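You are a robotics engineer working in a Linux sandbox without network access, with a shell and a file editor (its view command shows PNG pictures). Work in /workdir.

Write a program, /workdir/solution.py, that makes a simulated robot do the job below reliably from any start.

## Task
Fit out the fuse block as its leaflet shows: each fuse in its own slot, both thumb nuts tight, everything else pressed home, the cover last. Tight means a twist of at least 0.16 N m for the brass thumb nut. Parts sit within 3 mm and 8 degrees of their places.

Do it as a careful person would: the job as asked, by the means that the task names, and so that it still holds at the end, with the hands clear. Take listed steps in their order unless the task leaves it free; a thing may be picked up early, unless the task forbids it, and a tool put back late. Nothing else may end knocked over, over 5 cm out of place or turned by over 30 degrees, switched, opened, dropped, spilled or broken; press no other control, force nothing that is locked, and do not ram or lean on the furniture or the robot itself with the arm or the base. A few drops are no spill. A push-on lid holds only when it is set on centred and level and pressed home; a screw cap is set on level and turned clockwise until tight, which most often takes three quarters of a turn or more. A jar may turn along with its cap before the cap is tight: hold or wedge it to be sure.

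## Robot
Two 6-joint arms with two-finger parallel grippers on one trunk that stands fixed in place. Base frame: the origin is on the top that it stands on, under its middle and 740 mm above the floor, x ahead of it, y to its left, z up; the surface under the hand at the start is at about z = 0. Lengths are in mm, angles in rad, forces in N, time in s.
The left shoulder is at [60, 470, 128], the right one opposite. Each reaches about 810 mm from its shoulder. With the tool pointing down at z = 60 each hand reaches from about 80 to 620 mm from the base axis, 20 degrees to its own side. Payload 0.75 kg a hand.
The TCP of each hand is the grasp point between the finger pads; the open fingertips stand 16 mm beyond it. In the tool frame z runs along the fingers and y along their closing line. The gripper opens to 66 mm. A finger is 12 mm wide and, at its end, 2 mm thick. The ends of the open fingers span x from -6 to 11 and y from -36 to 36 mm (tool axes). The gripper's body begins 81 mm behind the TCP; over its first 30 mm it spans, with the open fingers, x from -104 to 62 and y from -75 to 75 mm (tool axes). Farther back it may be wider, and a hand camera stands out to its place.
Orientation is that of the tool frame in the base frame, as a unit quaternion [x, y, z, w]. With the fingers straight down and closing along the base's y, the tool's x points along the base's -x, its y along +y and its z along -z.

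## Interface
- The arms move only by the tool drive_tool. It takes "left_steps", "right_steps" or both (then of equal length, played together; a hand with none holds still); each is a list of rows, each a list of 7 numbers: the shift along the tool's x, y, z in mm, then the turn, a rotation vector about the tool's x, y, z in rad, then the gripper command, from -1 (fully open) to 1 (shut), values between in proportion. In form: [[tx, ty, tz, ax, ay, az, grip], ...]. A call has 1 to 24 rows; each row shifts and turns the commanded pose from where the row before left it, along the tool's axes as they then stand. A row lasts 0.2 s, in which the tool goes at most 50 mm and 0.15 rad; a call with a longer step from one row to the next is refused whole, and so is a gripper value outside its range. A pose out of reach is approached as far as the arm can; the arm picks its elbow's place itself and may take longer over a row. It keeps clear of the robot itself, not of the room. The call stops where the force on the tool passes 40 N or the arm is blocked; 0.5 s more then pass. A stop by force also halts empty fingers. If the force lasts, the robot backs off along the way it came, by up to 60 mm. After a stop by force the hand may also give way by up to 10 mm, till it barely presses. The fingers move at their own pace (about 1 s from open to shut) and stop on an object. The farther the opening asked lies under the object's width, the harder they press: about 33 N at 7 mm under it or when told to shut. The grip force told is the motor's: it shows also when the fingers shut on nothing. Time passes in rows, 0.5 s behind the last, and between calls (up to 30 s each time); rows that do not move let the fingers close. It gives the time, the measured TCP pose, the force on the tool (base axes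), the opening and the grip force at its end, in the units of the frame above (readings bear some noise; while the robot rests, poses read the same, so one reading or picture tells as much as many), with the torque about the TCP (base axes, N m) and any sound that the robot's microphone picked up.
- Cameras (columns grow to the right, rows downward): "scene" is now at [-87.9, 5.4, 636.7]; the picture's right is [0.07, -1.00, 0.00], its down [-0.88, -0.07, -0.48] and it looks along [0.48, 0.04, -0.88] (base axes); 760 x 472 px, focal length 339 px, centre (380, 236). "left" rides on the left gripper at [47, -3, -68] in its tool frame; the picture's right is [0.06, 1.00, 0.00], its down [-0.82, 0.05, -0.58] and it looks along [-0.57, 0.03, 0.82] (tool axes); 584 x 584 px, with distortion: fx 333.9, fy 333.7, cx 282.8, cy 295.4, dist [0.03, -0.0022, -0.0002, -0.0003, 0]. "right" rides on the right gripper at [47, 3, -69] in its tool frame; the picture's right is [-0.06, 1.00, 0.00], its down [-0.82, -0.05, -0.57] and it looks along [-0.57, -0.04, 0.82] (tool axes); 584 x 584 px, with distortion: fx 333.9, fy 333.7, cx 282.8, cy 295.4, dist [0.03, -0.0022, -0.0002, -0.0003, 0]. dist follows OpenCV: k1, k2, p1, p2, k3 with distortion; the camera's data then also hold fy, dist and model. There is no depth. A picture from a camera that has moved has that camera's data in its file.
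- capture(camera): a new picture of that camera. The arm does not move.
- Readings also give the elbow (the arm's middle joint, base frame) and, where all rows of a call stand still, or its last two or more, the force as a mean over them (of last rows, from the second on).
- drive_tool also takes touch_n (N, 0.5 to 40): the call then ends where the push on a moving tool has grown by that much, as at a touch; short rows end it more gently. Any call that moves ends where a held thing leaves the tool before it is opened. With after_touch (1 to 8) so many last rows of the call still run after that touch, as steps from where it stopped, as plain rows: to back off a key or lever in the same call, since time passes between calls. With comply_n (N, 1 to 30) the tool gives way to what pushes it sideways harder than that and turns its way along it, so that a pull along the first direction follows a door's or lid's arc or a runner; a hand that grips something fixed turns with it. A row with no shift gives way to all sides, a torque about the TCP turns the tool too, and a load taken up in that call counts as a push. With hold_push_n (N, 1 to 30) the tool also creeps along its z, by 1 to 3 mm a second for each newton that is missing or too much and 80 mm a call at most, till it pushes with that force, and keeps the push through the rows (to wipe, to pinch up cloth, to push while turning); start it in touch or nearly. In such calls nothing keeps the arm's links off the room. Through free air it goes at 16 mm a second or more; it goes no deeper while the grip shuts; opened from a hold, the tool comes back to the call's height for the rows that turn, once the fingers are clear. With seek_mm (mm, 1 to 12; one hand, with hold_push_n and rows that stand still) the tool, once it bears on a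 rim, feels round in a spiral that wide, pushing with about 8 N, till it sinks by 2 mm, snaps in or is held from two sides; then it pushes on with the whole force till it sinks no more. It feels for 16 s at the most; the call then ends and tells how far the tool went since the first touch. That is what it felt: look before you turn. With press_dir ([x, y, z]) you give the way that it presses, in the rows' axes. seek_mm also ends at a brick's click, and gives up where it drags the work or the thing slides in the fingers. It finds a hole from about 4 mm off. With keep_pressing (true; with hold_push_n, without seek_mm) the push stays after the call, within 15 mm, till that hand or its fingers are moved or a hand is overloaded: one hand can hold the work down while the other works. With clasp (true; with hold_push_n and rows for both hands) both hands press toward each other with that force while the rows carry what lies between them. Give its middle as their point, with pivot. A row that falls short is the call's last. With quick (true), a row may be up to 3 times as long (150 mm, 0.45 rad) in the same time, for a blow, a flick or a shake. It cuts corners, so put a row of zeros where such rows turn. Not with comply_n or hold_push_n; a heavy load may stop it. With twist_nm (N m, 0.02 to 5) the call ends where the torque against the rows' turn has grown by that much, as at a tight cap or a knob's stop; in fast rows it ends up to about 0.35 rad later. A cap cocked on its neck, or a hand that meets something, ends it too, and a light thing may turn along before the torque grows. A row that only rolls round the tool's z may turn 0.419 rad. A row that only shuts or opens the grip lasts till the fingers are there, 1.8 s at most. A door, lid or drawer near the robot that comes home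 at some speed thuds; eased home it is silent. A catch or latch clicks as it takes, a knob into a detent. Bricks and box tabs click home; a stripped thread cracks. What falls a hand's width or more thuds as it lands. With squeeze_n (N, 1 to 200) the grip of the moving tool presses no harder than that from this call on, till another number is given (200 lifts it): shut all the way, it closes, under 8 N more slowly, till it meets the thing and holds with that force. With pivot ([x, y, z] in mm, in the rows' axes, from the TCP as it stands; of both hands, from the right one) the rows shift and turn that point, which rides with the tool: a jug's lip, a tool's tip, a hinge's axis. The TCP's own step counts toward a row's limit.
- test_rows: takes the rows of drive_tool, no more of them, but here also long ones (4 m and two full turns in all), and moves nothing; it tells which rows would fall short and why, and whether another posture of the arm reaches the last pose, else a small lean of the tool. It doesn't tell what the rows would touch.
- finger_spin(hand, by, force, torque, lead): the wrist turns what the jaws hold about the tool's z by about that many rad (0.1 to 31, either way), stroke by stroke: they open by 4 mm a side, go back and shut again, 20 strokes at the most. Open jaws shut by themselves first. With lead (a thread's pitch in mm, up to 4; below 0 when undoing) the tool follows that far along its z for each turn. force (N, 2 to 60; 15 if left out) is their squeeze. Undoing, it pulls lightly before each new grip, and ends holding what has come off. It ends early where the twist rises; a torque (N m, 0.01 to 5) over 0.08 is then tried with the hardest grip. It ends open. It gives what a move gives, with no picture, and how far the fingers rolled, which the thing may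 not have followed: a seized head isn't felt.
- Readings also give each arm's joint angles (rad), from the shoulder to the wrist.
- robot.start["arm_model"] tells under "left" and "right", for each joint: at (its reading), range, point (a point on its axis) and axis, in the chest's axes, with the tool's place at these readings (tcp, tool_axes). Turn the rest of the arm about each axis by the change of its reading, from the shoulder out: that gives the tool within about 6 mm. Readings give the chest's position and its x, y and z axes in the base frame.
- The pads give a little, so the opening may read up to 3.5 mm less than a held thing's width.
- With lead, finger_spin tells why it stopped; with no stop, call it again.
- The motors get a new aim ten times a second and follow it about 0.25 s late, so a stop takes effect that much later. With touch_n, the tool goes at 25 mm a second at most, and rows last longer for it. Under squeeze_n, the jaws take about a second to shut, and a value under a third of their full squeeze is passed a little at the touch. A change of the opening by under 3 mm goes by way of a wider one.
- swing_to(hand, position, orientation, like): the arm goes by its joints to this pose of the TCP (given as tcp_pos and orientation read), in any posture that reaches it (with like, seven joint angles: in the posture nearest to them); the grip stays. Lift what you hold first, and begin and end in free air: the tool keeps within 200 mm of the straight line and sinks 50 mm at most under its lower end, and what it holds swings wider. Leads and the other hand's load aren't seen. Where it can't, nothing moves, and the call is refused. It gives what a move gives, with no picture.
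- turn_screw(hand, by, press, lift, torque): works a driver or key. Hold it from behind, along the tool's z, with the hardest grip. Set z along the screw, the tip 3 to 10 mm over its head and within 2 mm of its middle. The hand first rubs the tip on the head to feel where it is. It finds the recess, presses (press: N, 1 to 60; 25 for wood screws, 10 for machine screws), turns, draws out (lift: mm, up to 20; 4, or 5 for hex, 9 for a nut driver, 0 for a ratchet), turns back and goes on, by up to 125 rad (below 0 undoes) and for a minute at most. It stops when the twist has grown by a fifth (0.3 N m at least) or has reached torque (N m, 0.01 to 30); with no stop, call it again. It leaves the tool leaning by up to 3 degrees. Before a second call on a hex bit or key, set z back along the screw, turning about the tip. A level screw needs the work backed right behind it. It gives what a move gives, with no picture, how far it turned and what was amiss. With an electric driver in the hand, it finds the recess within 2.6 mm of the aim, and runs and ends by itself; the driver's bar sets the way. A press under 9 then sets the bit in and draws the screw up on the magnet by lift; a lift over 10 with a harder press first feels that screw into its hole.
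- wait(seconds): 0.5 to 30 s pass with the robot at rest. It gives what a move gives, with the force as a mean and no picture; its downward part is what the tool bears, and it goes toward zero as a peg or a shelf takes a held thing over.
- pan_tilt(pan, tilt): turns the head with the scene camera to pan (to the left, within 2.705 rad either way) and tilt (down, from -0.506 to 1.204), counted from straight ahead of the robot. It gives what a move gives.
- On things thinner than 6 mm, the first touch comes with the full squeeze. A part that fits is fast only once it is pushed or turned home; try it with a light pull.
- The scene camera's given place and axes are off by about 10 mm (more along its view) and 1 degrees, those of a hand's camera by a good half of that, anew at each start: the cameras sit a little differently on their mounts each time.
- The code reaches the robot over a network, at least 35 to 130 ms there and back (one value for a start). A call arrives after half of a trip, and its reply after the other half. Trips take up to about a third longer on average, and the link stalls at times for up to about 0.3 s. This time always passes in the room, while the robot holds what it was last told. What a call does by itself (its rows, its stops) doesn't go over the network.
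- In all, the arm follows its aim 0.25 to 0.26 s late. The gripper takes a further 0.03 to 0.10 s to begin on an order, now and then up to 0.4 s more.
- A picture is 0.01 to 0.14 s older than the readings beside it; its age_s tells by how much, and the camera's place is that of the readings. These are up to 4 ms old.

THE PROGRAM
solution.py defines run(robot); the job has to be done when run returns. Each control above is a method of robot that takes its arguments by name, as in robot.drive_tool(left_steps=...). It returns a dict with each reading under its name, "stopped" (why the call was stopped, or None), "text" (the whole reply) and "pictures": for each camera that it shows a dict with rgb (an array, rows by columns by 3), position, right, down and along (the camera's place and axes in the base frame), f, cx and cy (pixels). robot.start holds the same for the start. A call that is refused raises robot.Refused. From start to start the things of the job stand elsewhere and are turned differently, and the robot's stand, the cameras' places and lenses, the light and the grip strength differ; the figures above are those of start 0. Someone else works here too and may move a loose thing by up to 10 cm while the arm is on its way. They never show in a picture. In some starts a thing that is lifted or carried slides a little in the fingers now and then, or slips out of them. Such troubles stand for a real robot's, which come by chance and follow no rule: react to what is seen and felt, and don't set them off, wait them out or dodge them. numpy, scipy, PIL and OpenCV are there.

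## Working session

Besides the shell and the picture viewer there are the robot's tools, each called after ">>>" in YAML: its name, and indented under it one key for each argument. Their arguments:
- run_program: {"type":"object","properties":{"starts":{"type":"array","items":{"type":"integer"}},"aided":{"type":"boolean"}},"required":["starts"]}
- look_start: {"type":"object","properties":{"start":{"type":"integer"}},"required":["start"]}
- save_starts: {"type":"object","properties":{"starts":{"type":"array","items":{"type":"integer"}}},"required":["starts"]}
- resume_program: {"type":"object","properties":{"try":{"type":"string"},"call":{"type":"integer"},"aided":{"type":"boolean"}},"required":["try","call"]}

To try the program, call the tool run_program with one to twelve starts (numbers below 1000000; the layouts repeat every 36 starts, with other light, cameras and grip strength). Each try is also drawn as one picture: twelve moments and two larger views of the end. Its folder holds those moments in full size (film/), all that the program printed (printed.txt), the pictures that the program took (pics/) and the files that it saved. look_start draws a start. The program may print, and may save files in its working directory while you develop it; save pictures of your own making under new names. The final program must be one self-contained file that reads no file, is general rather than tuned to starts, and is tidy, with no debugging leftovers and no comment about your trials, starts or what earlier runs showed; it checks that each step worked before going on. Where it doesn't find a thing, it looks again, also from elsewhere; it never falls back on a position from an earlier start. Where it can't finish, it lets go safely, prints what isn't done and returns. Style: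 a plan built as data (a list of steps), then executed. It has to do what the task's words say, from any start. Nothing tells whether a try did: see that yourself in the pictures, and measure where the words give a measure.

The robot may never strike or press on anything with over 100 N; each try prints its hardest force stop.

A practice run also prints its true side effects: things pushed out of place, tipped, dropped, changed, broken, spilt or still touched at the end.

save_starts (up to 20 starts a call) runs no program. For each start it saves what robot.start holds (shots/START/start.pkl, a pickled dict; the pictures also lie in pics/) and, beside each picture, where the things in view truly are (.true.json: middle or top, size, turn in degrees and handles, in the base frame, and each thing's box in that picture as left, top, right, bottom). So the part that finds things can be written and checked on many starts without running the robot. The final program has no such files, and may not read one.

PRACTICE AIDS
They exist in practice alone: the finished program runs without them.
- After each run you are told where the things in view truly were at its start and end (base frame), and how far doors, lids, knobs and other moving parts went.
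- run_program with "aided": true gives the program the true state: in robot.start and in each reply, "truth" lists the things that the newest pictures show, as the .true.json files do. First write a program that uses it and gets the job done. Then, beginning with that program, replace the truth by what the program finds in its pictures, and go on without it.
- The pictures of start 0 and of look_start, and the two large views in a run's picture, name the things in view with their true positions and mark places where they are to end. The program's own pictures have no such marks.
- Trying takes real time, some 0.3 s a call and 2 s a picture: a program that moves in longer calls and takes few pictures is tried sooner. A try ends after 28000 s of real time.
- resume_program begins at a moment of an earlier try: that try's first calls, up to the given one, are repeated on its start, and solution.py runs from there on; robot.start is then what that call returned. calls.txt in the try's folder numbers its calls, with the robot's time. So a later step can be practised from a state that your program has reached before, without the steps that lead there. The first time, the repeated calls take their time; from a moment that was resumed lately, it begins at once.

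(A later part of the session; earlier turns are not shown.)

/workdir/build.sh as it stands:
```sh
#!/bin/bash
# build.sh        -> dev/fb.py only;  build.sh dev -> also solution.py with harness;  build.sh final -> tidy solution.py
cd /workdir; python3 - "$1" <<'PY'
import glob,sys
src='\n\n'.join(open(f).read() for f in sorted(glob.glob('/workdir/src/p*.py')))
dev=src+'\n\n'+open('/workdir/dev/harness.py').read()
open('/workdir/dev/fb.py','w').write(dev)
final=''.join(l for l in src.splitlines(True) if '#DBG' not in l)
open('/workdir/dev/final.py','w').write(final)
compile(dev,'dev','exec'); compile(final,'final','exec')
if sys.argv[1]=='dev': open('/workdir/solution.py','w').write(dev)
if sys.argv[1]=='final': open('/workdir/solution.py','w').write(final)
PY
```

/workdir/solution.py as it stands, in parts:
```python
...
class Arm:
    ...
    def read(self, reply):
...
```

```bash
cd /workdir && cat src/pa_job.py
```

```text
# ---------------------------------------------------------------- the work

ATTEMPTS = 10
DRAG = 45          # how far a part is drawn out of a tight place
NUT_THREAD = 5.5   # how far a nut runs on the thread
STROKE = 36        # how many degrees the fingers may turn it to either side and stay off the strip's body
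TWISTS = (0.23, 0.18)   # to which it is pulled, in N m: at first, and at the least if the fingers slip
SHOWING = (300, 100, 270, -110, -60, 0)   # the left hand shows the flasher's blades to the right one, or mirrored


class Fitter:
    """Picks up, carries and fits the parts."""

    def __init__(self, bench):
        self.bench = bench
        self.hold = None     # of the part in hand
        self.shunned = []    # poses of a hand in which a pick has failed

    def carry(self, tool, rest=1):
        self.bench.travel(self.hold.arm, self.hold.arm.nearest(tool), self.hold.load, rest)
        self.check_hold()

    def check_hold(self):
        if not self.hold.sound:
            raise Setback(f"the fingers stand {self.hold.arm.opening} mm apart on the {self.hold.kind.name}")

    def pick(self, hold, reach):
        arm, kind, tool = hold.arm, hold.kind, reach.tool
        up, clear = way_in(arm, tool), headroom(kind, reach.part, tool)
        arm.set_opening(reach.opening)
        self.bench.travel(arm, arm.nearest(shift(*up * (clear + 14)) @ tool), rest=2)
        view = arm.look()
        ray = (reach.part - view.pose)[:3, 3]
        spread = [2.5 * (ray[2] / norm(ray)) ** 2, 2.5, 0, 0, 0, 0.04 * (kind.turns != ROUND)]
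        seen, match = fit(kind.shape, [view], reach.part, spread, turn(z=np.arctan2(ray[1], ray[0])),
                          self.bench.screens, effort=200)
        note("hover", arm.side, gap(reach.part, seen)[:3], gap(reach.part, seen)[5] / DEG, match)  #DBG
        if match < 0.7 * kind.sure or norm(gap(reach.part, seen)[:3]) > 8:
            raise Setback(f"the {kind.name} is not where it was seen")
        seen = seen if match > kind.sure else reach.part
        tool = seen @ inv(reach.part) @ tool
        arm.settle(shift(*up * clear) @ tool)
        arm.move(shift(z=-1.2 * reach.grounded) @ tool, learn=False)
        note("down", gap(tool, arm.pose())[:3])  #DBG
        if (arm.pose() - tool)[2, 3] > 1.5:
            arm.move(shift(z=-1 - 1.2 * reach.grounded) @ tool, learn=False)
        if arm.miss(tool) > 3.5 or (arm.pose() - tool)[2, 3] > 3:
            raise Setback(f"the fingers do not get down beside the {kind.name}")
        if reach.askew:
            arm.set_opening(0, squeeze_n=10)
            note("gently", arm.opening, arm.reply[arm.side + "_finger_force"])  #DBG
        arm.set_opening(0, squeeze_n=200)
        arm.drive([], rest=1)
        offset = apply(inv(arm.pose()) @ seen, hold.pinch) - apply(hold.held, hold.pinch)
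        self.hold = replace(hold, held=shift(*offset * [1, 0, 1]) @ hold.held)
        note("shut", offset, arm.opening, arm.reply[arm.side + "_finger_force"])  #DBG
        self.check_hold()
        arm.rise(35)
        self.check_hold()

    def look_in_hand(self):
        """Takes a picture, and corrects the hold along the fingers' width, where the grip does not centre the part."""
        hold, view = self.hold, self.hold.arm.look()
        seen, match = fit(hold.kind.shape, [view], view.hand @ hold.held, [2, 0, 0, 0, 0, 0], view.hand, effort=100)
        note("in hand", gap(hold.held, inv(view.hand) @ seen)[0], match)  #DBG
        note_truth(hold, view)  #DBG
        if match > 0.25:
            hold.held = inv(view.hand) @ seen
        return view

    def release(self, opening):
        arm = self.hold.arm
        arm.press(3)
        arm.set_opening(opening)
        self.hold = None
        arm.rise(40)

    def put_down(self, stage):
        hold, arm = self.hold, self.hold.arm
        reach = (best_reach(hold, stage, self.bench.room(), put_slacks(hold.kind))
                 or best_reach(hold, stage, self.bench.room(hints=False), put_slacks(hold.kind)))
        if reach is None:
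            raise Setback(f"there is no room to put the {hold.kind.name} down")
        note("put", arm.side, stage[:3, 3], reach.cost)  #DBG
        self.carry(shift(z=22) @ reach.tool)
        arm.move(shift(z=5) @ reach.tool, 40)
        arm.move(shift(z=-1) @ reach.tool, 12, learn=False)
        spot = np.r_[apply(stage, hold.kind.middle)[:2], apply(stage, hold.kind.corners)[:, 2].min()]
        self.bench.hints.append(Hint(hold.kind, 1, spot))
        self.release(reach.opening)

    def drag(self, kind, pose):
        """Draws a part that the fingers do not get round toward the open table, under their shut tips."""
        bench, body = self.bench, apply(pose, kind.shape[0].corners)
        way = bench.way_out(body.mean(0))
        top, bearing = np.r_[body.mean(0)[:2], body[:, 2].max()] + 2 * way, np.arctan2(way[1], way[0])
        room, options = bench.room(), []
        for arm, spin, lean in product(bench.arms, range(0, 360, 45), (0, 15, 30, 45)):
            tool = pointing(top, bearing + spin * DEG, lean * DEG, bearing) @ shift(*-TIP)
            postures = [arm.solve(shift(*step) @ tool) for step in (0 * way, DRAG * way, 25 * arm.upward(tool))]
            if (all(q is not None for q in postures) and np.ptp(postures, axis=0).max() < 1
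                    and arm.from_foot(tool, 0) > FOOT + 18):
                cost = MARGIN_COSTS.get(room.margin(tool, hand_points(0)), 50) + lean / 30
                options.append((cost + 0.2 / min(map(arm.leeway, postures)), arm, tool))
        if not options:
            raise Setback(f"no hand gets at the {kind.name}")
        _, arm, tool = min(options, key=lambda option: option[0])
        note("drag", arm.side, top, way, tool[:3, 2], _)  #DBG
        self.touch(arm, tool)
        arm.move(shift(*DRAG * way - [0, 0, 4]) @ tool, learn=False)
        note("dragged", gap(tool, arm.pose())[:3], arm.reply[arm.side + "_contact_force"])  #DBG
        arm.rise(40)
        bench.hints.append(Hint(kind, 1, (top + DRAG * way) * [1, 1, 0]))

    def touch(self, arm, tool):
        """Shuts the empty fingers and brings them down on what lies at the pose."""
        arm.set_opening(0, squeeze_n=200)
        self.bench.travel(arm, arm.nearest(arm.lifted(tool, 25)))
        arm.settle(arm.lifted(tool, 6))
        arm.move(shift(z=-4) @ tool, 12, learn=False)
        note("touch", gap(tool, arm.pose())[:3], arm.reply[arm.side + "_contact_force"])  #DBG

    def press_home(self, top, force):
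        """Presses on a part with the shut fingers, their ends lying across it."""
        arm = self.bench.nearest_first(top)[0]
        tools = [pointing(top, heading(self.bench.block) + yaw) @ shift(*-TIP) for yaw in (-PI / 2, PI / 2)]
        self.touch(arm, max(tools, key=lambda tool: -np.inf if (q := arm.solve(tool)) is None else arm.leeway(q)))
        arm.press(force)
        note("pressed", apply(arm.pose(), TIP) - top, arm.reply[arm.side + "_contact_force"])  #DBG
        arm.press(3)
        arm.rise(40)

    def fetch(self, kind, pose, seat):
        """Gets the part into a hold in which it can be fitted, putting it down on the way where need be."""
        bench = self.bench
        for _ in range(6):
            bench.forget(kind, pose)
            plan = sum(apart(tool[:3, 3], apply(pose, kind.middle)) < 30 for tool in self.shunned) != 2 and (
                plan_pick(bench, bench.room(), kind, pose, seat, self.shunned)
                or plan_pick(bench, bench.room(hints=False), kind, pose, seat, self.shunned))
            try:
                if not plan:
                    self.shunned.append(shift(*apply(pose, kind.middle)))
                    self.drag(kind, pose)
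                    pose = bench.find(kind)
                    continue
                hold, reach, stage = plan
                note("pick", hold.arm.side, reach.tool[:3, 3], "z", reach.tool[:3, 2], "x", reach.tool[:3, 0], reach.opening, reach.cost, hold.arm.solve(reach.tool))  #DBG
                self.shunned.append(reach.tool)
                self.pick(hold, reach)
                self.shunned.pop()
            except Setback:
                bench.hints.append(Hint(kind, 1, apply(pose, kind.middle) * [1, 1, 0]))
                raise
            if stage is None:
                return
            self.put_down(stage)
            pose = bench.examine(kind, [hold.arm.look()], bench.hints[-1].point)
            if pose is None or pose[:3, 2] @ stage[:3, 2] < 0.9:   # it does not seem to lie as it was put
                bench.strays.add(kind)
                pose = bench.find(kind)
        raise Setback(f"the {kind.name} does not come into a hold that serves")

    def find_blades(self):
        """Shows the flasher's underside to the other hand's camera, to learn which way its blades run."""
        hold, bench = self.hold, self.bench
        watcher = bench.arms[hold.arm is bench.arms[0]]
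        self.carry(mirrored(hold.arm, *SHOWING), rest=3)
        for elevation, bearing in ((20, -70), (10, -90), (25, -55)):
            tips = apply(hold.arm.pose() @ hold.held, [0, 0, 5])
            aim = mirrored(watcher, 0, 0, 0, bearing, -elevation - 30, 0)
            ray = mirrored(watcher, 0, 0, 0, bearing, -elevation - 90, 0)[:3, 2]
            stand = shift(*tips - 120 * ray - (aim @ watcher.mount)[:3, 3]) @ aim
            bench.travel(watcher, watcher.solve(stand), rest=3, alone=False)
            view = watcher.look()
            part = hold.arm.pose() @ hold.held
            starts = [part @ turn(z=i * PI / 18) for i in range(18)]
            seen, match = fit(FLASHER_BLADES, [view], starts, [3, 3, 1, 0, 0, 0.1], part, effort=1500)
            note("blades", (inv(part) @ seen)[:3, 3], heading(inv(part) @ seen) / DEG, match)  #DBG
            if match > 0.3:
                hold.held, hold.turns = hold.held @ turn(z=heading(inv(part) @ seen)), 2
                return
        raise Setback("the flasher's blades are not to be made out")

    def insert(self, seat):
        """One try at taking the part in hand home."""
        hold, arm, kind, bench = self.hold, self.hold.arm, self.hold.kind, self.bench
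        reach = best_reach(hold, seat, bench.room(hints=False), seating=True)
        if reach is None:
            raise Setback(f"the {kind.name} cannot be fitted as it is held")
        self.carry(shift(z=kind.entry + 15) @ reach.tool, rest=2)
        seat = bench.block_in(self.look_in_hand()) @ inv(bench.block) @ reach.part

        def over_seat(height):
            return shift(z=height) @ seat @ inv(hold.held)

        def offset():
            return (arm.pose() @ hold.held - seat)[:3, 3]

        def at(tag): note("  ", tag, (inv(seat) @ arm.pose() @ hold.held)[:3, 3], rotvec(inv(seat) @ arm.pose() @ hold.held) / DEG, arm.reply[arm.side + "_contact_force"], arm.opening, arm.sounds)  #DBG
        note("insert", arm.side, reach.tool[:3, 2], reach.cost, arm.q)  #DBG
        arm.sounds = ""
        arm.settle(over_seat(kind.entry + 4))
        at("over")  #DBG
        for height in np.linspace(kind.entry - kind.bite, 0, 2 + int(kind.entry / 8)):
            arm.move(over_seat(height), 12, learn=False)
            at(round(height))  #DBG
            if offset()[2] > max(height + 2, 4.5) or kind.bite < 3:
                arm.seek(max(kind.push / 2, 8), 4)
                at("seek")  #DBG
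                if offset()[2] > height + 2:
                    break
            if offset()[2] < 2 or arm.snapped:
                break
        sunk = offset()[2] < kind.entry - 2
        for force in (kind.push, kind.push + 8):
            if sunk and norm(offset()[:2]) < 5 and not (arm.snapped if kind.push else offset()[2] < 3.5):
                arm.press(force)
                at("press")  #DBG
        self.check_hold()
        if arm.snapped if kind.push else offset()[2] < 4.5 and norm(offset()[:2]) < 6:
            self.release(reach.opening)
            if kind in FUSES:
                with suppress(Setback):
                    self.press_home(apply(seat, [0, 0, kind.corners[:, 2].max() + 1]), kind.push)
            if kind.push and not arm.snapped:
                raise Setback(f"the {kind.name} has popped out again")
            return True
        if not sunk and offset()[2] < kind.entry + 8:   # it stands on the rim, which tells how far it sticks out
            hold.held = inv(arm.pose()) @ shift(z=kind.entry - offset()[2]) @ arm.pose() @ hold.held
        arm.move(shift(z=kind.entry + 15 - offset()[2]) @ arm.pose(), learn=False)
        if sunk and kind in FUSES:
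            raise Setback(f"the {kind.name} has given way in the fingers")
        return False

    def recover(self, kind):
        """Lays down what is in hand, or notes where it was lost, and lifts the hands."""
        bench, hold = self.bench, self.hold
        bench.strays.add(kind)
        if hold and hold.sound:
            room = bench.room()
            options = [(reach.cost, i, stage) for i, stage in enumerate(stages(bench, kind))
                       if (reach := best_reach(hold, stage, room, put_slacks(kind)))]
            for _, _, stage in sorted(options)[:3]:
                with suppress(Setback):
                    self.put_down(stage)
                    break
        if self.hold:
            bench.hints.append(Hint(kind, 1, apply(hold.arm.pose(), TIP) * [1, 1, 0]))
            self.hold = None
        for arm in bench.arms:
            if arm.grip == 1:
                arm.set_opening(max(kind.widths) + 8)
            if arm.pose()[2, 3] < 130:
                with suppress(Setback):
                    arm.rise(40)

    def fit(self, kind, seat):
        """Takes a part of the kind from the table to its seat, and a nut on till it is tight."""
        bench, at_seat = self.bench, False
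        for _ in range(ATTEMPTS):
            try:
                pose = bench.look_at_seat(kind, seat) if at_seat else None
                if pose is None or kind.push or (pose - seat)[2, 3] > 3:
                    self.fetch(kind, bench.find(kind) if pose is None else pose, seat)
                    if kind is FLASHER:
                        self.find_blades()
                    if not any(self.insert(seat) for _ in range(3)):
                        raise Setback(f"the {kind.name} does not go home")
                if kind is NUT:
                    self.tighten(seat @ shift(z=-NUT_THREAD))
                break
            except Setback as setback:
                print(f"Setback: {setback}.")
                note("SETBACK", setback)  #DBG
                at_seat = (not (self.hold and self.hold.sound)
                           and any(apart(apply(arm.pose(), TIP), seat[:3, 3]) < 25 for arm in bench.arms))
                self.recover(kind)
                if isinstance(setback, Lost):
                    raise
        else:
            raise Setback(f"the {kind.name} is not in after {ATTEMPTS} attempts")
        bench.loose.remove(kind)
        bench.hints = [hint for hint in bench.hints if hint.kind in bench.loose]
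        bench.fixed += kind.things(seat @ shift(z=-NUT_THREAD * (kind is NUT)))

    def tighten(self, seat):
        """Runs the nut down in strokes that keep the fingers off the strip's body, then pulls it tight."""
        bench = self.bench
        middle = heading(bench.block) + PI * ((inv(bench.block) @ seat)[0, 3] > 0)

        def at(yaw, across=0.7):
            return pointing(seat[:3, 3] + [0, 0, 22], middle + yaw * DEG) @ shift(-across)

        def line_up(pose):
            for _ in range(3):
                x, y, z, _, _, roll = gap(np.eye(4), inv(pose) @ arm.pose())
                if abs(x) < 1.4 and abs(y) < 2 and -2.2 < z < 3.2 and abs(roll) < 4 * DEG:
                    break
                arm.settle(shift(z=18) @ pose)
                arm.move(pose, learn=False)

        def stroke(pose, squeeze, degrees, step, twist):
            """Turns the nut and goes back open. Tells whether the twist stopped the hand."""
            line_up(correction @ pose)
            arm.set_opening(0, squeeze_n=squeeze)
            if abs(arm.opening + 1 - NUT.widths[0]) > 3:
                raise Setback("the nut is not between the fingers")
            before = arm.q[5]
            stop = arm.roll(degrees * DEG, step, twist_nm=twist)
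            turned = (arm.q[5] - before) * arm.chain.sense
            note("stroke", squeeze, twist, turned / DEG, (inv(correction @ pose) @ arm.pose())[:3, 3], arm.opening, arm.reply[arm.side + "_torque"][2], bool(stop), arm.sounds)  #DBG
            arm.set_opening(30)
            arm.roll(-turned, 0.41)
            return bool(stop)

        choices = [(arm, first) for first in range(STROKE, -1, -6) for arm in bench.nearest_first(seat[:3, 3])
                   if all(arm.solve(at(yaw)) is not None for yaw in range(-STROKE, first + 1, 6))]
        if not choices:
            raise Setback("no hand can turn the nut")
        arm, first = choices[0]
        arm.set_opening(30)
        bench.travel(arm, arm.nearest(shift(z=34) @ at(first)), rest=2)
        correction = bench.block_in(arm.look()) @ inv(bench.block)
        twist, pulls = TWISTS[0], 0
        for _ in range(70):
            if pulls == 0 and not stroke(at(first), 20, first + STROKE, 0.27, 0.1):
                continue
            if stroke(at(min(first, 25), 2), 200, min(first + STROKE, 50), 0.037, twist):
                pulls += 1
            else:
                twist, pulls = max(twist - 0.015, TWISTS[1]), 0
            if pulls == 3:
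                arm.rise(40)
                return
        raise Setback("the nut does not come tight")


@dataclass
class Step:
    kind: Kind
    seat: np.ndarray   # in the block's frame

    def __str__(self):
        return f"{self.kind.name} at ({self.seat[0, 3]:.0f}, {self.seat[1, 3]:.0f})"


PLAN = [
    Step(STRIP, shift(0, STUD_Y, 2.3)),
    *(Step(NUT, shift(x, STUD_Y, 4 + NUT_THREAD)) for x in STUD_XS),
    *(Step(BOOT, shift(x, STUD_Y, 18)) for x in STUD_XS),
    *(Step(kind, shift(FUSE_X, y, -7)) for kind, y in zip(FUSES[::-1], FUSE_YS[::-1])),
    *(Step(RELAY, shift(SOCKET_X, y, -10.5)) for y in RELAY_YS),
    Step(FLASHER, shift(SOCKET_X, FLASHER_Y, -10.5)),
    Step(COVER, shift(z=-26) @ turn(z=PI / 2)),
]


def run(robot):
    bench = Bench(robot, [step.kind for step in PLAN])
    fitter, remaining = Fitter(bench), list(PLAN)
    try:
        bench.calibrate()
        bench.take_stock()
        while remaining:
            checkpoint(fitter, remaining)  #DBG
            fitter.fit(remaining[0].kind, bench.block @ remaining[0].seat)
            remaining.pop(0)
        print("The block is fitted out.")
    except Setback as setback:
        print(f"Stopped: {setback}. Not fitted: {'; '.join(map(str, remaining))}.")
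    for arm in bench.arms:
        with suppress(Setback):
            bench.park(arm)
```

```bash
cd /workdir && rm -rf src_037 && cp -r src src_037 && ./build.sh final && wc -l solution.py && grep -n "note(\|note_truth\|checkpoint\|DBG\|open(\|truth" solution.py | head; python3 -c "import ast;ast.parse(open('solution.py').read())" && head -40 solution.py
```

```text
1922 solution.py
"""Fit out the fuse block: strip, thumb nuts, boots, fuses, relays, flasher, cover.

Lengths are in mm and angles in rad. A pose is a 4 x 4 matrix, in the base frame unless its name says otherwise.
"""
from contextlib import suppress
from dataclasses import dataclass, replace
from functools import cached_property, partial
from itertools import product

import cv2
import numpy as np
from scipy.spatial.transform import Rotation

cv2.setNumThreads(1)
PI = np.pi
DEG = PI / 180


class Setback(Exception):
    """A step did not work out; the message says what was seen or felt."""


class Lost(Setback):
    """A part is not found, wherever the hands look."""


# ---------------------------------------------------------------- poses

def shift(x=0.0, y=0.0, z=0.0):
    pose = np.eye(4)
    pose[:3, 3] = x, y, z
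    return pose


def turn(x=0.0, y=0.0, z=0.0):
    pose = np.eye(4)
    pose[:3, :3] = cv2.Rodrigues(np.array([x, y, z], float))[0]
    return pose
```

>>> run_program:
  starts: [246,247,248,249,250,251,252,253,254,255]
  aided: false

```text
start 246: the program ran to its end; ended at 1835 s after 1079 calls; force stops 0; side effects: none; picture: runs/037_start246/film.png
truly, at the start (base frame, mm): main fuse strip middle [121.0, -324.0, 7.0], turned 149.0 degrees; orange fuse middle [501.0, 299.0, 3.0], turned -117.0 degrees; red fuse middle [126.0, 370.0, 3.0], turned 64.0 degrees; blue fuse middle [479.0, 72.0, 3.0], turned -74.0 degrees; yellow fuse middle [28.0, 205.0, 3.0], turned 127.0 degrees; white fuse middle [234.0, -23.0, 18.0], turned 178.0 degrees; green fuse middle [190.0, 1.0, 3.0], turned 50.0 degrees; black relay middle [86.0, 291.0, 18.0], turned 103.0 degrees; black relay middle [427.0, 20.0, 18.0], turned 17.0 degrees; silver flasher can middle [468.0, 170.0, 22.0], turned -117.0 degrees; brass thumb nut middle [228.0, -282.0, 7.0], turned 6.0 degrees; red stud boot middle [309.0, -439.0, 7.0], turned -45.0 degrees; brass thumb nut middle [234.0, -217.0, 7.0], turned 9.0 degrees; red stud boot middle [302.0, -190.0, 7.0], turned -151.0 degrees; clear cover middle [456.0, -354.0, 48.0], turned 76.0 degrees; fuse rest middle [320.0, 255.0, 7.0], turned -90.0 degrees
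truly, at the end (base frame, mm): main fuse strip middle [294.0, -119.0, 50.0], turned -90.0 degrees; orange fuse middle [271.0, -15.0, 43.0], turned -90.0 degrees; red fuse middle [271.0, 31.0, 43.0], turned -90.0 degrees; blue fuse middle [271.0, -61.0, 43.0], turned -90.0 degrees; yellow fuse middle [271.0, 8.0, 43.0], turned -90.0 degrees; green fuse middle [271.0, -38.0, 43.0], turned -90.0 degrees; black relay middle [317.0, 24.0, 49.0], turned 0.0 degrees; black relay middle [317.0, -20.0, 48.0], turned -179.0 degrees; silver flasher can middle [317.0, -66.0, 52.0], turned 89.0 degrees; brass thumb nut middle [267.0, -118.0, 51.0], turned -48.0 degrees; red stud boot middle [267.0, -118.0, 66.0], turned -1.0 degrees; brass thumb nut middle [323.0, -118.0, 51.0], turned -61.0 degrees; red stud boot middle [323.0, -118.0, 66.0], turned 82.0 degrees; clear cover middle [295.0, -45.0, 62.0], turned -90.0 degrees; fuse rest middle [320.0, 255.0, 7.0], turned -90.0 degrees
Setback: the white fuse is not where it was seen.
The block is fitted out.

start 247: the program ran to its end; ended at 2048 s after 1043 calls; force stops 0; side effects: none; picture: runs/037_start247/film.png
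truly, at the start (base frame, mm): main fuse strip middle [288.0, -392.0, 7.0], turned 35.0 degrees; orange fuse middle [463.0, -3.0, 3.0], turned -104.0 degrees; blue fuse middle [426.0, 203.0, 3.0], turned 98.0 degrees; yellow fuse middle [212.0, 22.0, 3.0], turned 105.0 degrees; white fuse middle [265.0, 75.0, 11.0], turned -149.0 degrees; green fuse middle [461.0, 124.0, 3.0], turned -136.0 degrees; black relay middle [387.0, 112.0, 18.0], turned -10.0 degrees; black relay middle [411.0, 18.0, 18.0], turned 128.0 degrees; silver flasher can middle [469.0, 259.0, 22.0], turned -132.0 degrees; brass thumb nut middle [128.0, -335.0, 7.0], turned -141.0 degrees; red stud boot middle [367.0, -438.0, 7.0], turned -48.0 degrees; brass thumb nut middle [112.0, -109.0, 7.0], turned -107.0 degrees; red stud boot middle [189.0, -56.0, 7.0], turned 104.0 degrees; clear cover middle [534.0, -343.0, 48.0], turned 70.0 degrees; fuse rest middle [320.0, 255.0, 7.0], turned -90.0 degrees; leaflet middle [624.0, 16.0, 133.0], turned -88.0 degrees
truly, at the end (base frame, mm): main fuse strip middle [294.0, -118.0, 50.0], turned 89.0 degrees; orange fuse middle [271.0, -15.0, 43.0], turned -90.0 degrees; red fuse middle [271.0, 31.0, 43.0], turned -90.0 degrees; blue fuse middle [271.0, -61.0, 43.0], turned -90.0 degrees; yellow fuse middle [271.0, 8.0, 43.0], turned -90.0 degrees; white fuse middle [271.0, -84.0, 43.0], turned -90.0 degrees; green fuse middle [271.0, -38.0, 43.0], turned -90.0 degrees; black relay middle [317.0, 24.0, 49.0], turned 89.0 degrees; black relay middle [317.0, -20.0, 48.0], turned 90.0 degrees; silver flasher can middle [317.0, -66.0, 52.0], turned -90.0 degrees; brass thumb nut middle [323.0, -118.0, 51.0], turned -25.0 degrees; red stud boot middle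 [323.0, -118.0, 66.0], turned -51.0 degrees; brass thumb nut middle [267.0, -118.0, 51.0], turned 149.0 degrees; red stud boot middle [267.0, -118.0, 66.0], turned -29.0 degrees; clear cover middle [295.0, -45.0, 62.0], turned -90.0 degrees; fuse rest middle [320.0, 255.0, 7.0], turned -90.0 degrees
Setback: the orange fuse has given way in the fingers.
The block is fitted out.

start 248: the program ran to its end; ended at 1929 s after 1031 calls; force stops 0; side effects: none; picture: runs/037_start248/film.png
truly, at the start (base frame, mm): main fuse strip middle [385.0, -222.0, 7.0], turned 154.0 degrees; orange fuse middle [127.0, 41.0, 3.0], turned -85.0 degrees; red fuse middle [176.0, -18.0, 3.0], turned -105.0 degrees; blue fuse middle [201.0, 74.0, 3.0], turned 10.0 degrees; yellow fuse middle [150.0, 224.0, 3.0], turned -134.0 degrees; white fuse middle [406.0, 33.0, 3.0], turned -163.0 degrees; green fuse middle [266.0, 74.0, 3.0], turned -117.0 degrees; black relay middle [423.0, -83.0, 18.0], turned 43.0 degrees; black relay middle [397.0, 356.0, 18.0], turned -163.0 degrees; silver flasher can middle [428.0, 170.0, 22.0], turned -19.0 degrees; brass thumb nut middle [111.0, -127.0, 7.0], turned -62.0 degrees; red stud boot middle [312.0, -290.0, 7.0], turned 13.0 degrees; brass thumb nut middle [327.0, -335.0, 7.0], turned 105.0 degrees; red stud boot middle [266.0, -373.0, 7.0], turned 160.0 degrees; clear cover middle [542.0, -409.0, 48.0], turned 110.0 degrees; fuse rest middle [320.0, 205.0, 7.0], turned -90.0 degrees
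truly, at the end (base frame, mm): main fuse strip middle [294.0, -169.0, 50.0], turned 90.0 degrees; orange fuse middle [271.0, -65.0, 43.0], turned -90.0 degrees; red fuse middle [271.0, -19.0, 43.0], turned -90.0 degrees; blue fuse middle [271.0, -111.0, 43.0], turned -90.0 degrees; yellow fuse middle [271.0, -42.0, 43.0], turned -90.0 degrees; white fuse middle [271.0, -134.0, 43.0], turned -90.0 degrees; green fuse middle [271.0, -88.0, 43.0], turned -90.0 degrees; black relay middle [317.0, -70.0, 48.0], turned 179.0 degrees; black relay middle [317.0, -26.0, 49.0], turned 0.0 degrees; silver flasher can middle [316.0, -116.0, 52.0], turned 91.0 degrees; brass thumb nut middle [323.0, -168.0, 51.0], turned 173.0 degrees; red stud boot middle [267.0, -168.0, 66.0], turned 30.0 degrees; brass thumb nut middle [267.0, -168.0, 51.0], turned -6.0 degrees; red stud boot middle [323.0, -168.0, 66.0], turned -179.0 degrees; clear cover middle [295.0, -95.0, 62.0], turned 90.0 degrees; fuse rest middle [320.0, 205.0, 7.0], turned -90.0 degrees
The block is fitted out.

start 249: the program ran to its end; ended at 1979 s after 1064 calls; force stops 0; side effects: none; picture: runs/037_start249/film.png
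truly, at the start (base frame, mm): main fuse strip middle [396.0, 60.0, 7.0], turned 5.0 degrees; orange fuse middle [87.0, 207.0, 3.0], turned -1.0 degrees; red fuse middle [60.0, 92.0, 3.0], turned 29.0 degrees; blue fuse middle [429.0, 264.0, 3.0], turned 131.0 degrees; yellow fuse middle [440.0, 212.0, 3.0], turned -7.0 degrees; white fuse middle [196.0, 437.0, 3.0], turned -138.0 degrees; green fuse middle [450.0, 164.0, 3.0], turned 42.0 degrees; black relay middle [476.0, 114.0, 18.0], turned 72.0 degrees; silver flasher can middle [458.0, -67.0, 22.0], turned 70.0 degrees; brass thumb nut middle [514.0, -229.0, 7.0], turned -159.0 degrees; red stud boot middle [397.0, -158.0, 7.0], turned 135.0 degrees; brass thumb nut middle [452.0, -8.0, 7.0], turned 64.0 degrees; red stud boot middle [142.0, -208.0, 7.0], turned 67.0 degrees; clear cover middle [425.0, -394.0, 48.0], turned 2.0 degrees; fuse rest middle [320.0, 255.0, 7.0], turned -90.0 degrees; leaflet middle [634.0, 35.0, 133.0], turned -90.0 degrees
truly, at the end (base frame, mm): main fuse strip middle [294.0, -119.0, 50.0], turned -90.0 degrees; orange fuse middle [271.0, -15.0, 43.0], turned -90.0 degrees; red fuse middle [271.0, 31.0, 43.0], turned -90.0 degrees; blue fuse middle [271.0, -61.0, 43.0], turned -90.0 degrees; yellow fuse middle [271.0, 8.0, 43.0], turned -90.0 degrees; white fuse middle [271.0, -84.0, 43.0], turned -90.0 degrees; green fuse middle [271.0, -38.0, 43.0], turned -90.0 degrees; black relay middle [317.0, -20.0, 49.0], turned 90.0 degrees; black relay middle [317.0, 24.0, 48.0], turned 179.0 degrees; silver flasher can middle [317.0, -66.0, 52.0], turned 90.0 degrees; brass thumb nut middle [267.0, -118.0, 51.0], turned -90.0 degrees; red stud boot middle [323.0, -118.0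, 66.0], turned -95.0 degrees; brass thumb nut middle [323.0, -118.0, 51.0], turned -29.0 degrees; red stud boot middle [267.0, -118.0, 66.0], turned -39.0 degrees; clear cover middle [295.0, -45.0, 62.0], turned 90.0 degrees; fuse rest middle [320.0, 255.0, 7.0], turned -90.0 degrees
Setback: the stud boot is not where it was seen.
Setback: the left arm stopped in row 20 (left hand): the held thing left the tool.
The block is fitted out.

start 250: the program ran to its end; ended at 2217 s after 1110 calls; force stops 0; side effects: none; picture: runs/037_start250/film.png
truly, at the start (base frame, mm): main fuse strip middle [390.0, -356.0, 7.0], turned -168.0 degrees; orange fuse middle [359.0, 241.0, 3.0], turned -154.0 degrees; red fuse middle [175.0, 312.0, 3.0], turned -48.0 degrees; blue fuse middle [173.0, 206.0, 3.0], turned -53.0 degrees; yellow fuse middle [170.0, 91.0, 9.0], turned 0.0 degrees; white fuse middle [279.0, 167.0, 3.0], turned -115.0 degrees; green fuse middle [382.0, -72.0, 3.0], turned 90.0 degrees; black relay middle [117.0, 327.0, 18.0], turned 78.0 degrees; black relay middle [362.0, 111.0, 18.0], turned -170.0 degrees; silver flasher can middle [335.0, -60.0, 22.0], turned 18.0 degrees; brass thumb nut middle [268.0, -194.0, 7.0], turned 117.0 degrees; red stud boot middle [94.0, -21.0, 7.0], turned -72.0 degrees; brass thumb nut middle [171.0, -295.0, 7.0], turned 154.0 degrees; red stud boot middle [80.0, -245.0, 7.0], turned 124.0 degrees; clear cover middle [509.0, -151.0, 48.0], turned -4.0 degrees; fuse rest middle [270.0, 305.0, 7.0], turned -90.0 degrees
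truly, at the end (base frame, mm): main fuse strip middle [244.0, -69.0, 50.0], turned -90.0 degrees; orange fuse middle [221.0, 35.0, 43.0], turned -90.0 degrees; red fuse middle [221.0, 81.0, 43.0], turned -90.0 degrees; blue fuse middle [221.0, -11.0, 43.0], turned -90.0 degrees; yellow fuse middle [221.0, 58.0, 43.0], turned -90.0 degrees; white fuse middle [221.0, -34.0, 43.0], turned -90.0 degrees; green fuse middle [221.0, 12.0, 43.0], turned -90.0 degrees; black relay middle [267.0, 74.0, 48.0], turned 0.0 degrees; black relay middle [267.0, 30.0, 48.0], turned -90.0 degrees; silver flasher can middle [267.0, -16.0, 52.0], turned -88.0 degrees; brass thumb nut middle [217.0, -68.0, 51.0], turned 127.0 degrees; red stud boot middle [273.0, -68.0, 66.0], turned -156.0 degrees; brass thumb nut middle [273.0, -68.0, 51.0], turned -94.0 degrees; red stud boot middle [217.0, -68.0, 66.0], turned -140.0 degrees; clear cover middle [245.0, 5.0, 62.0], turned -90.0 degrees; fuse rest middle [270.0, 305.0, 7.0], turned -90.0 degrees
Setback: the right arm stopped in row 9 (right hand): the held thing left the tool.
Setback: the thumb nut is not where it was seen.
Setback: the fingers stand 14.8 mm apart on the cover.
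Setback: the right arm stopped in row 11 (right hand): the held thing left the tool.
The block is fitted out.

start 251: the program ran to its end; ended at 2019 s after 1116 calls; force stops 0; side effects: none; picture: runs/037_start251/film.png
truly, at the start (base frame, mm): main fuse strip middle [372.0, -415.0, 7.0], turned 47.0 degrees; orange fuse middle [418.0, 58.0, 3.0], turned 43.0 degrees; red fuse middle [446.0, 259.0, 3.0], turned 29.0 degrees; blue fuse middle [214.0, 319.0, 3.0], turned -130.0 degrees; yellow fuse middle [154.0, 359.0, 3.0], turned 25.0 degrees; white fuse middle [178.0, 265.0, 3.0], turned -147.0 degrees; green fuse middle [191.0, -118.0, 3.0], turned -73.0 degrees; black relay middle [214.0, 172.0, 18.0], turned -101.0 degrees; black relay middle [156.0, 63.0, 18.0], turned 143.0 degrees; silver flasher can middle [437.0, -76.0, 22.0], turned -25.0 degrees; brass thumb nut middle [104.0, -53.0, 7.0], turned 146.0 degrees; red stud boot middle [262.0, -287.0, 7.0], turned 121.0 degrees; brass thumb nut middle [265.0, -232.0, 7.0], turned -123.0 degrees; red stud boot middle [416.0, -278.0, 7.0], turned -4.0 degrees; clear cover middle [522.0, -238.0, 48.0], turned 96.0 degrees; fuse rest middle [320.0, 255.0, 7.0], turned -90.0 degrees
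truly, at the end (base frame, mm): main fuse strip middle [294.0, -119.0, 50.0], turned -90.0 degrees; orange fuse middle [271.0, -15.0, 43.0], turned -90.0 degrees; red fuse middle [271.0, 31.0, 43.0], turned -90.0 degrees; blue fuse middle [271.0, -61.0, 43.0], turned -90.0 degrees; yellow fuse middle [271.0, 8.0, 43.0], turned -90.0 degrees; white fuse middle [271.0, -84.0, 43.0], turned -90.0 degrees; green fuse middle [271.0, -38.0, 43.0], turned -90.0 degrees; black relay middle [317.0, -20.0, 48.0], turned 89.0 degrees; black relay middle [317.0, 24.0, 49.0], turned 89.0 degrees; silver flasher can middle [317.0, -66.0, 52.0], turned 90.0 degrees; brass thumb nut middle [267.0, -118.0, 51.0], turned 116.0 degrees; red stud boot middle [267.0, -118.0, 66.0], turned 134.0 degrees; brass thumb nut middle [323.0, -118.0, 51.0], turned -27.0 degrees; red stud boot middle [323.0, -118.0, 66.0], turned -78.0 degrees; clear cover middle [295.0, -45.0, 62.0], turned -90.0 degrees; fuse rest middle [320.0, 255.0, 7.0], turned -90.0 degrees
Setback: the right arm stopped in row 11 (right hand): the held thing left the tool.
The block is fitted out.

start 252: the program ran to its end; ended at 2006 s after 1014 calls; force stops 0; side effects: none; picture: runs/037_start252/film.png
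truly, at the start (base frame, mm): main fuse strip middle [224.0, -387.0, 7.0], turned 156.0 degrees; orange fuse middle [356.0, 230.0, 3.0], turned 151.0 degrees; red fuse middle [162.0, 361.0, 3.0], turned -107.0 degrees; yellow fuse middle [333.0, 156.0, 3.0], turned 33.0 degrees; white fuse middle [105.0, -23.0, 3.0], turned -91.0 degrees; green fuse middle [273.0, 469.0, 3.0], turned 39.0 degrees; black relay middle [128.0, 239.0, 18.0], turned 149.0 degrees; black relay middle [126.0, 151.0, 18.0], turned -24.0 degrees; silver flasher can middle [334.0, 73.0, 22.0], turned 156.0 degrees; brass thumb nut middle [63.0, -55.0, 7.0], turned 157.0 degrees; red stud boot middle [286.0, -296.0, 7.0], turned 138.0 degrees; brass thumb nut middle [201.0, -244.0, 7.0], turned -157.0 degrees; red stud boot middle [203.0, -182.0, 7.0], turned -49.0 degrees; clear cover middle [391.0, -120.0, 48.0], turned 78.0 degrees; fuse rest middle [270.0, 305.0, 7.0], turned -90.0 degrees; leaflet middle [584.0, 85.0, 133.0], turned -90.0 degrees
truly, at the end (base frame, mm): main fuse strip middle [244.0, -69.0, 50.0], turned -90.0 degrees; orange fuse middle [221.0, 35.0, 43.0], turned -90.0 degrees; red fuse middle [221.0, 81.0, 43.0], turned -90.0 degrees; blue fuse middle [221.0, -11.0, 43.0], turned -90.0 degrees; yellow fuse middle [221.0, 58.0, 43.0], turned -90.0 degrees; white fuse middle [221.0, -34.0, 43.0], turned -90.0 degrees; green fuse middle [221.0, 12.0, 43.0], turned -90.0 degrees; black relay middle [267.0, 30.0, 49.0], turned 90.0 degrees; black relay middle [267.0, 74.0, 49.0], turned -90.0 degrees; silver flasher can middle [267.0, -16.0, 52.0], turned -93.0 degrees; brass thumb nut middle [273.0, -68.0, 51.0], turned -17.0 degrees; red stud boot middle [217.0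, -68.0, 66.0], turned -72.0 degrees; brass thumb nut middle [217.0, -68.0, 51.0], turned -62.0 degrees; red stud boot middle [273.0, -68.0, 66.0], turned -169.0 degrees; clear cover middle [245.0, 5.0, 62.0], turned 90.0 degrees; fuse rest middle [270.0, 305.0, 7.0], turned -90.0 degrees
Setback: the flasher's blades are not to be made out.
The block is fitted out.

start 253: the program ran to its end; ended at 2356 s after 1161 calls; force stops 0; side effects: none; picture: runs/037_start253/film.png
truly, at the start (base frame, mm): main fuse strip middle [468.0, -80.0, 7.0], turned -6.0 degrees; orange fuse middle [247.0, 457.0, 3.0], turned -141.0 degrees; red fuse middle [318.0, 101.0, 3.0], turned 153.0 degrees; blue fuse middle [421.0, -13.0, 3.0], turned 53.0 degrees; yellow fuse middle [439.0, 136.0, 3.0], turned 15.0 degrees; white fuse middle [123.0, -17.0, 3.0], turned -25.0 degrees; green fuse middle [212.0, 146.0, 3.0], turned 125.0 degrees; black relay middle [468.0, 87.0, 18.0], turned -148.0 degrees; black relay middle [96.0, 286.0, 18.0], turned 174.0 degrees; silver flasher can middle [110.0, 197.0, 22.0], turned -72.0 degrees; brass thumb nut middle [235.0, -359.0, 7.0], turned -9.0 degrees; red stud boot middle [136.0, -314.0, 7.0], turned -174.0 degrees; brass thumb nut middle [468.0, -447.0, 7.0], turned -72.0 degrees; red stud boot middle [499.0, -304.0, 7.0], turned 37.0 degrees; clear cover middle [397.0, -304.0, 48.0], turned -100.0 degrees; fuse rest middle [320.0, 255.0, 7.0], turned -90.0 degrees
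truly, at the end (base frame, mm): main fuse strip middle [294.0, -119.0, 50.0], turned 90.0 degrees; orange fuse middle [271.0, -15.0, 43.0], turned -90.0 degrees; red fuse middle [271.0, 31.0, 43.0], turned 90.0 degrees; blue fuse middle [271.0, -61.0, 43.0], turned -90.0 degrees; yellow fuse middle [271.0, 8.0, 43.0], turned 90.0 degrees; white fuse middle [271.0, -84.0, 43.0], turned -90.0 degrees; green fuse middle [271.0, -38.0, 43.0], turned -90.0 degrees; black relay middle [317.0, -20.0, 49.0], turned -90.0 degrees; black relay middle [317.0, 24.0, 48.0], turned 91.0 degrees; silver flasher can middle [317.0, -66.0, 52.0], turned 90.0 degrees; brass thumb nut middle [267.0, -118.0, 51.0], turned -124.0 degrees; red stud boot middle [267.0, -118.0, 66.0], turned -75.0 degrees; brass thumb nut middle [323.0, -118.0, 51.0], turned 140.0 degrees; red stud boot middle [323.0, -118.0, 66.0], turned 152.0 degrees; clear cover middle [295.0, -45.0, 62.0], turned -90.0 degrees; fuse rest middle [320.0, 255.0, 7.0], turned -90.0 degrees
Setback: the right arm stopped in row 13 (right hand): the held thing left the tool.
Setback: the left arm stopped in row 12 (left hand): the held thing left the tool.
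The block is fitted out.

start 254: the program ran to its end; ended at 1879 s after 1017 calls; force stops 0; side effects: none; picture: runs/037_start254/film.png
truly, at the start (base frame, mm): main fuse strip middle [433.0, -153.0, 7.0], turned -108.0 degrees; orange fuse middle [142.0, 75.0, 3.0], turned -34.0 degrees; red fuse middle [372.0, 406.0, 3.0], turned 93.0 degrees; blue fuse middle [91.0, 204.0, 3.0], turned -8.0 degrees; yellow fuse middle [169.0, -107.0, 3.0], turned 136.0 degrees; white fuse middle [216.0, 390.0, 3.0], turned -128.0 degrees; green fuse middle [138.0, 32.0, 3.0], turned 83.0 degrees; black relay middle [427.0, 115.0, 18.0], turned -147.0 degrees; black relay middle [369.0, 94.0, 18.0], turned 165.0 degrees; silver flasher can middle [142.0, 316.0, 22.0], turned -125.0 degrees; brass thumb nut middle [373.0, -236.0, 7.0], turned 17.0 degrees; brass thumb nut middle [310.0, -238.0, 7.0], turned -90.0 degrees; red stud boot middle [279.0, -199.0, 7.0], turned -59.0 degrees; clear cover middle [445.0, -381.0, 48.0], turned -158.0 degrees; fuse rest middle [320.0, 255.0, 7.0], turned -90.0 degrees; leaflet middle [587.0, -31.0, 133.0], turned -90.0 degrees
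truly, at the end (base frame, mm): main fuse strip middle [294.0, -119.0, 50.0], turned -90.0 degrees; orange fuse middle [271.0, -15.0, 43.0], turned -90.0 degrees; red fuse middle [271.0, 31.0, 43.0], turned -90.0 degrees; blue fuse middle [271.0, -61.0, 43.0], turned -90.0 degrees; yellow fuse middle [271.0, 8.0, 43.0], turned -90.0 degrees; white fuse middle [271.0, -84.0, 43.0], turned -90.0 degrees; green fuse middle [271.0, -38.0, 43.0], turned -90.0 degrees; black relay middle [317.0, -20.0, 48.0], turned -91.0 degrees; black relay middle [317.0, 24.0, 48.0], turned -91.0 degrees; silver flasher can middle [317.0, -65.0, 52.0], turned 91.0 degrees; brass thumb nut middle [323.0, -118.0, 51.0], turned 137.0 degrees; red stud boot middle [267.0, -118.0, 66.0], turned 30.0 degrees; brass thumb nut middle [267.0, -118.0, 51.0], turned 145.0 degrees; red stud boot middle [323.0, -118.0, 66.0], turned 179.0 degrees; clear cover middle [295.0, -45.0, 62.0], turned -90.0 degrees; fuse rest middle [320.0, 255.0, 7.0], turned -90.0 degrees
Setback: the right arm stopped in row 9 (right hand): the held thing left the tool.
Setback: the left arm stopped in row 3 (left hand): the held thing left the tool.
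Setback: the fingers stand 0.1 mm apart on the cover.
The block is fitted out.

start 255: the program ran to its end; ended at 1761 s after 994 calls; force stops 0; side effects: none; picture: runs/037_start255/film.png
truly, at the start (base frame, mm): main fuse strip middle [22.0, -231.0, 7.0], turned -70.0 degrees; orange fuse middle [336.0, 250.0, 3.0], turned 133.0 degrees; red fuse middle [54.0, 240.0, 3.0], turned 143.0 degrees; blue fuse middle [199.0, 543.0, 3.0], turned 167.0 degrees; yellow fuse middle [353.0, 354.0, 3.0], turned 108.0 degrees; white fuse middle [274.0, 529.0, 3.0], turned 164.0 degrees; green fuse middle [114.0, 263.0, 3.0], turned 112.0 degrees; black relay middle [382.0, 432.0, 18.0], turned -107.0 degrees; black relay middle [357.0, 145.0, 18.0], turned -166.0 degrees; brass thumb nut middle [157.0, -250.0, 7.0], turned -95.0 degrees; red stud boot middle [98.0, -149.0, 7.0], turned 39.0 degrees; brass thumb nut middle [327.0, -38.0, 7.0], turned 75.0 degrees; red stud boot middle [73.0, -91.0, 7.0], turned -140.0 degrees; clear cover middle [310.0, -302.0, 48.0], turned -111.0 degrees; fuse rest middle [220.0, 355.0, 7.0], turned -90.0 degrees; leaflet middle [524.0, 121.0, 133.0], turned -90.0 degrees
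truly, at the end (base frame, mm): main fuse strip middle [194.0, -18.0, 50.0], turned 89.0 degrees; orange fuse middle [171.0, 85.0, 43.0], turned -90.0 degrees; red fuse middle [171.0, 131.0, 43.0], turned -90.0 degrees; blue fuse middle [171.0, 39.0, 43.0], turned -90.0 degrees; yellow fuse middle [171.0, 108.0, 43.0], turned -90.0 degrees; white fuse middle [171.0, 16.0, 43.0], turned -90.0 degrees; green fuse middle [171.0, 62.0, 43.0], turned -90.0 degrees; black relay middle [217.0, 124.0, 48.0], turned -90.0 degrees; black relay middle [217.0, 80.0, 49.0], turned -91.0 degrees; silver flasher can middle [217.0, 34.0, 52.0], turned 89.0 degrees; brass thumb nut middle [167.0, -18.0, 51.0], turned 5.0 degrees; red stud boot middle [167.0, -18.0, 66.0], turned -65.0 degrees; brass thumb nut middle [223.0, -18.0, 51.0], turned 31.0 degrees; red stud boot middle [223.0, -18.0, 66.0], turned 161.0 degrees; clear cover middle [195.0, 55.0, 62.0], turned -90.0 degrees; fuse rest middle [220.0, 355.0, 7.0], turned -90.0 degrees
The block is fitted out.
```

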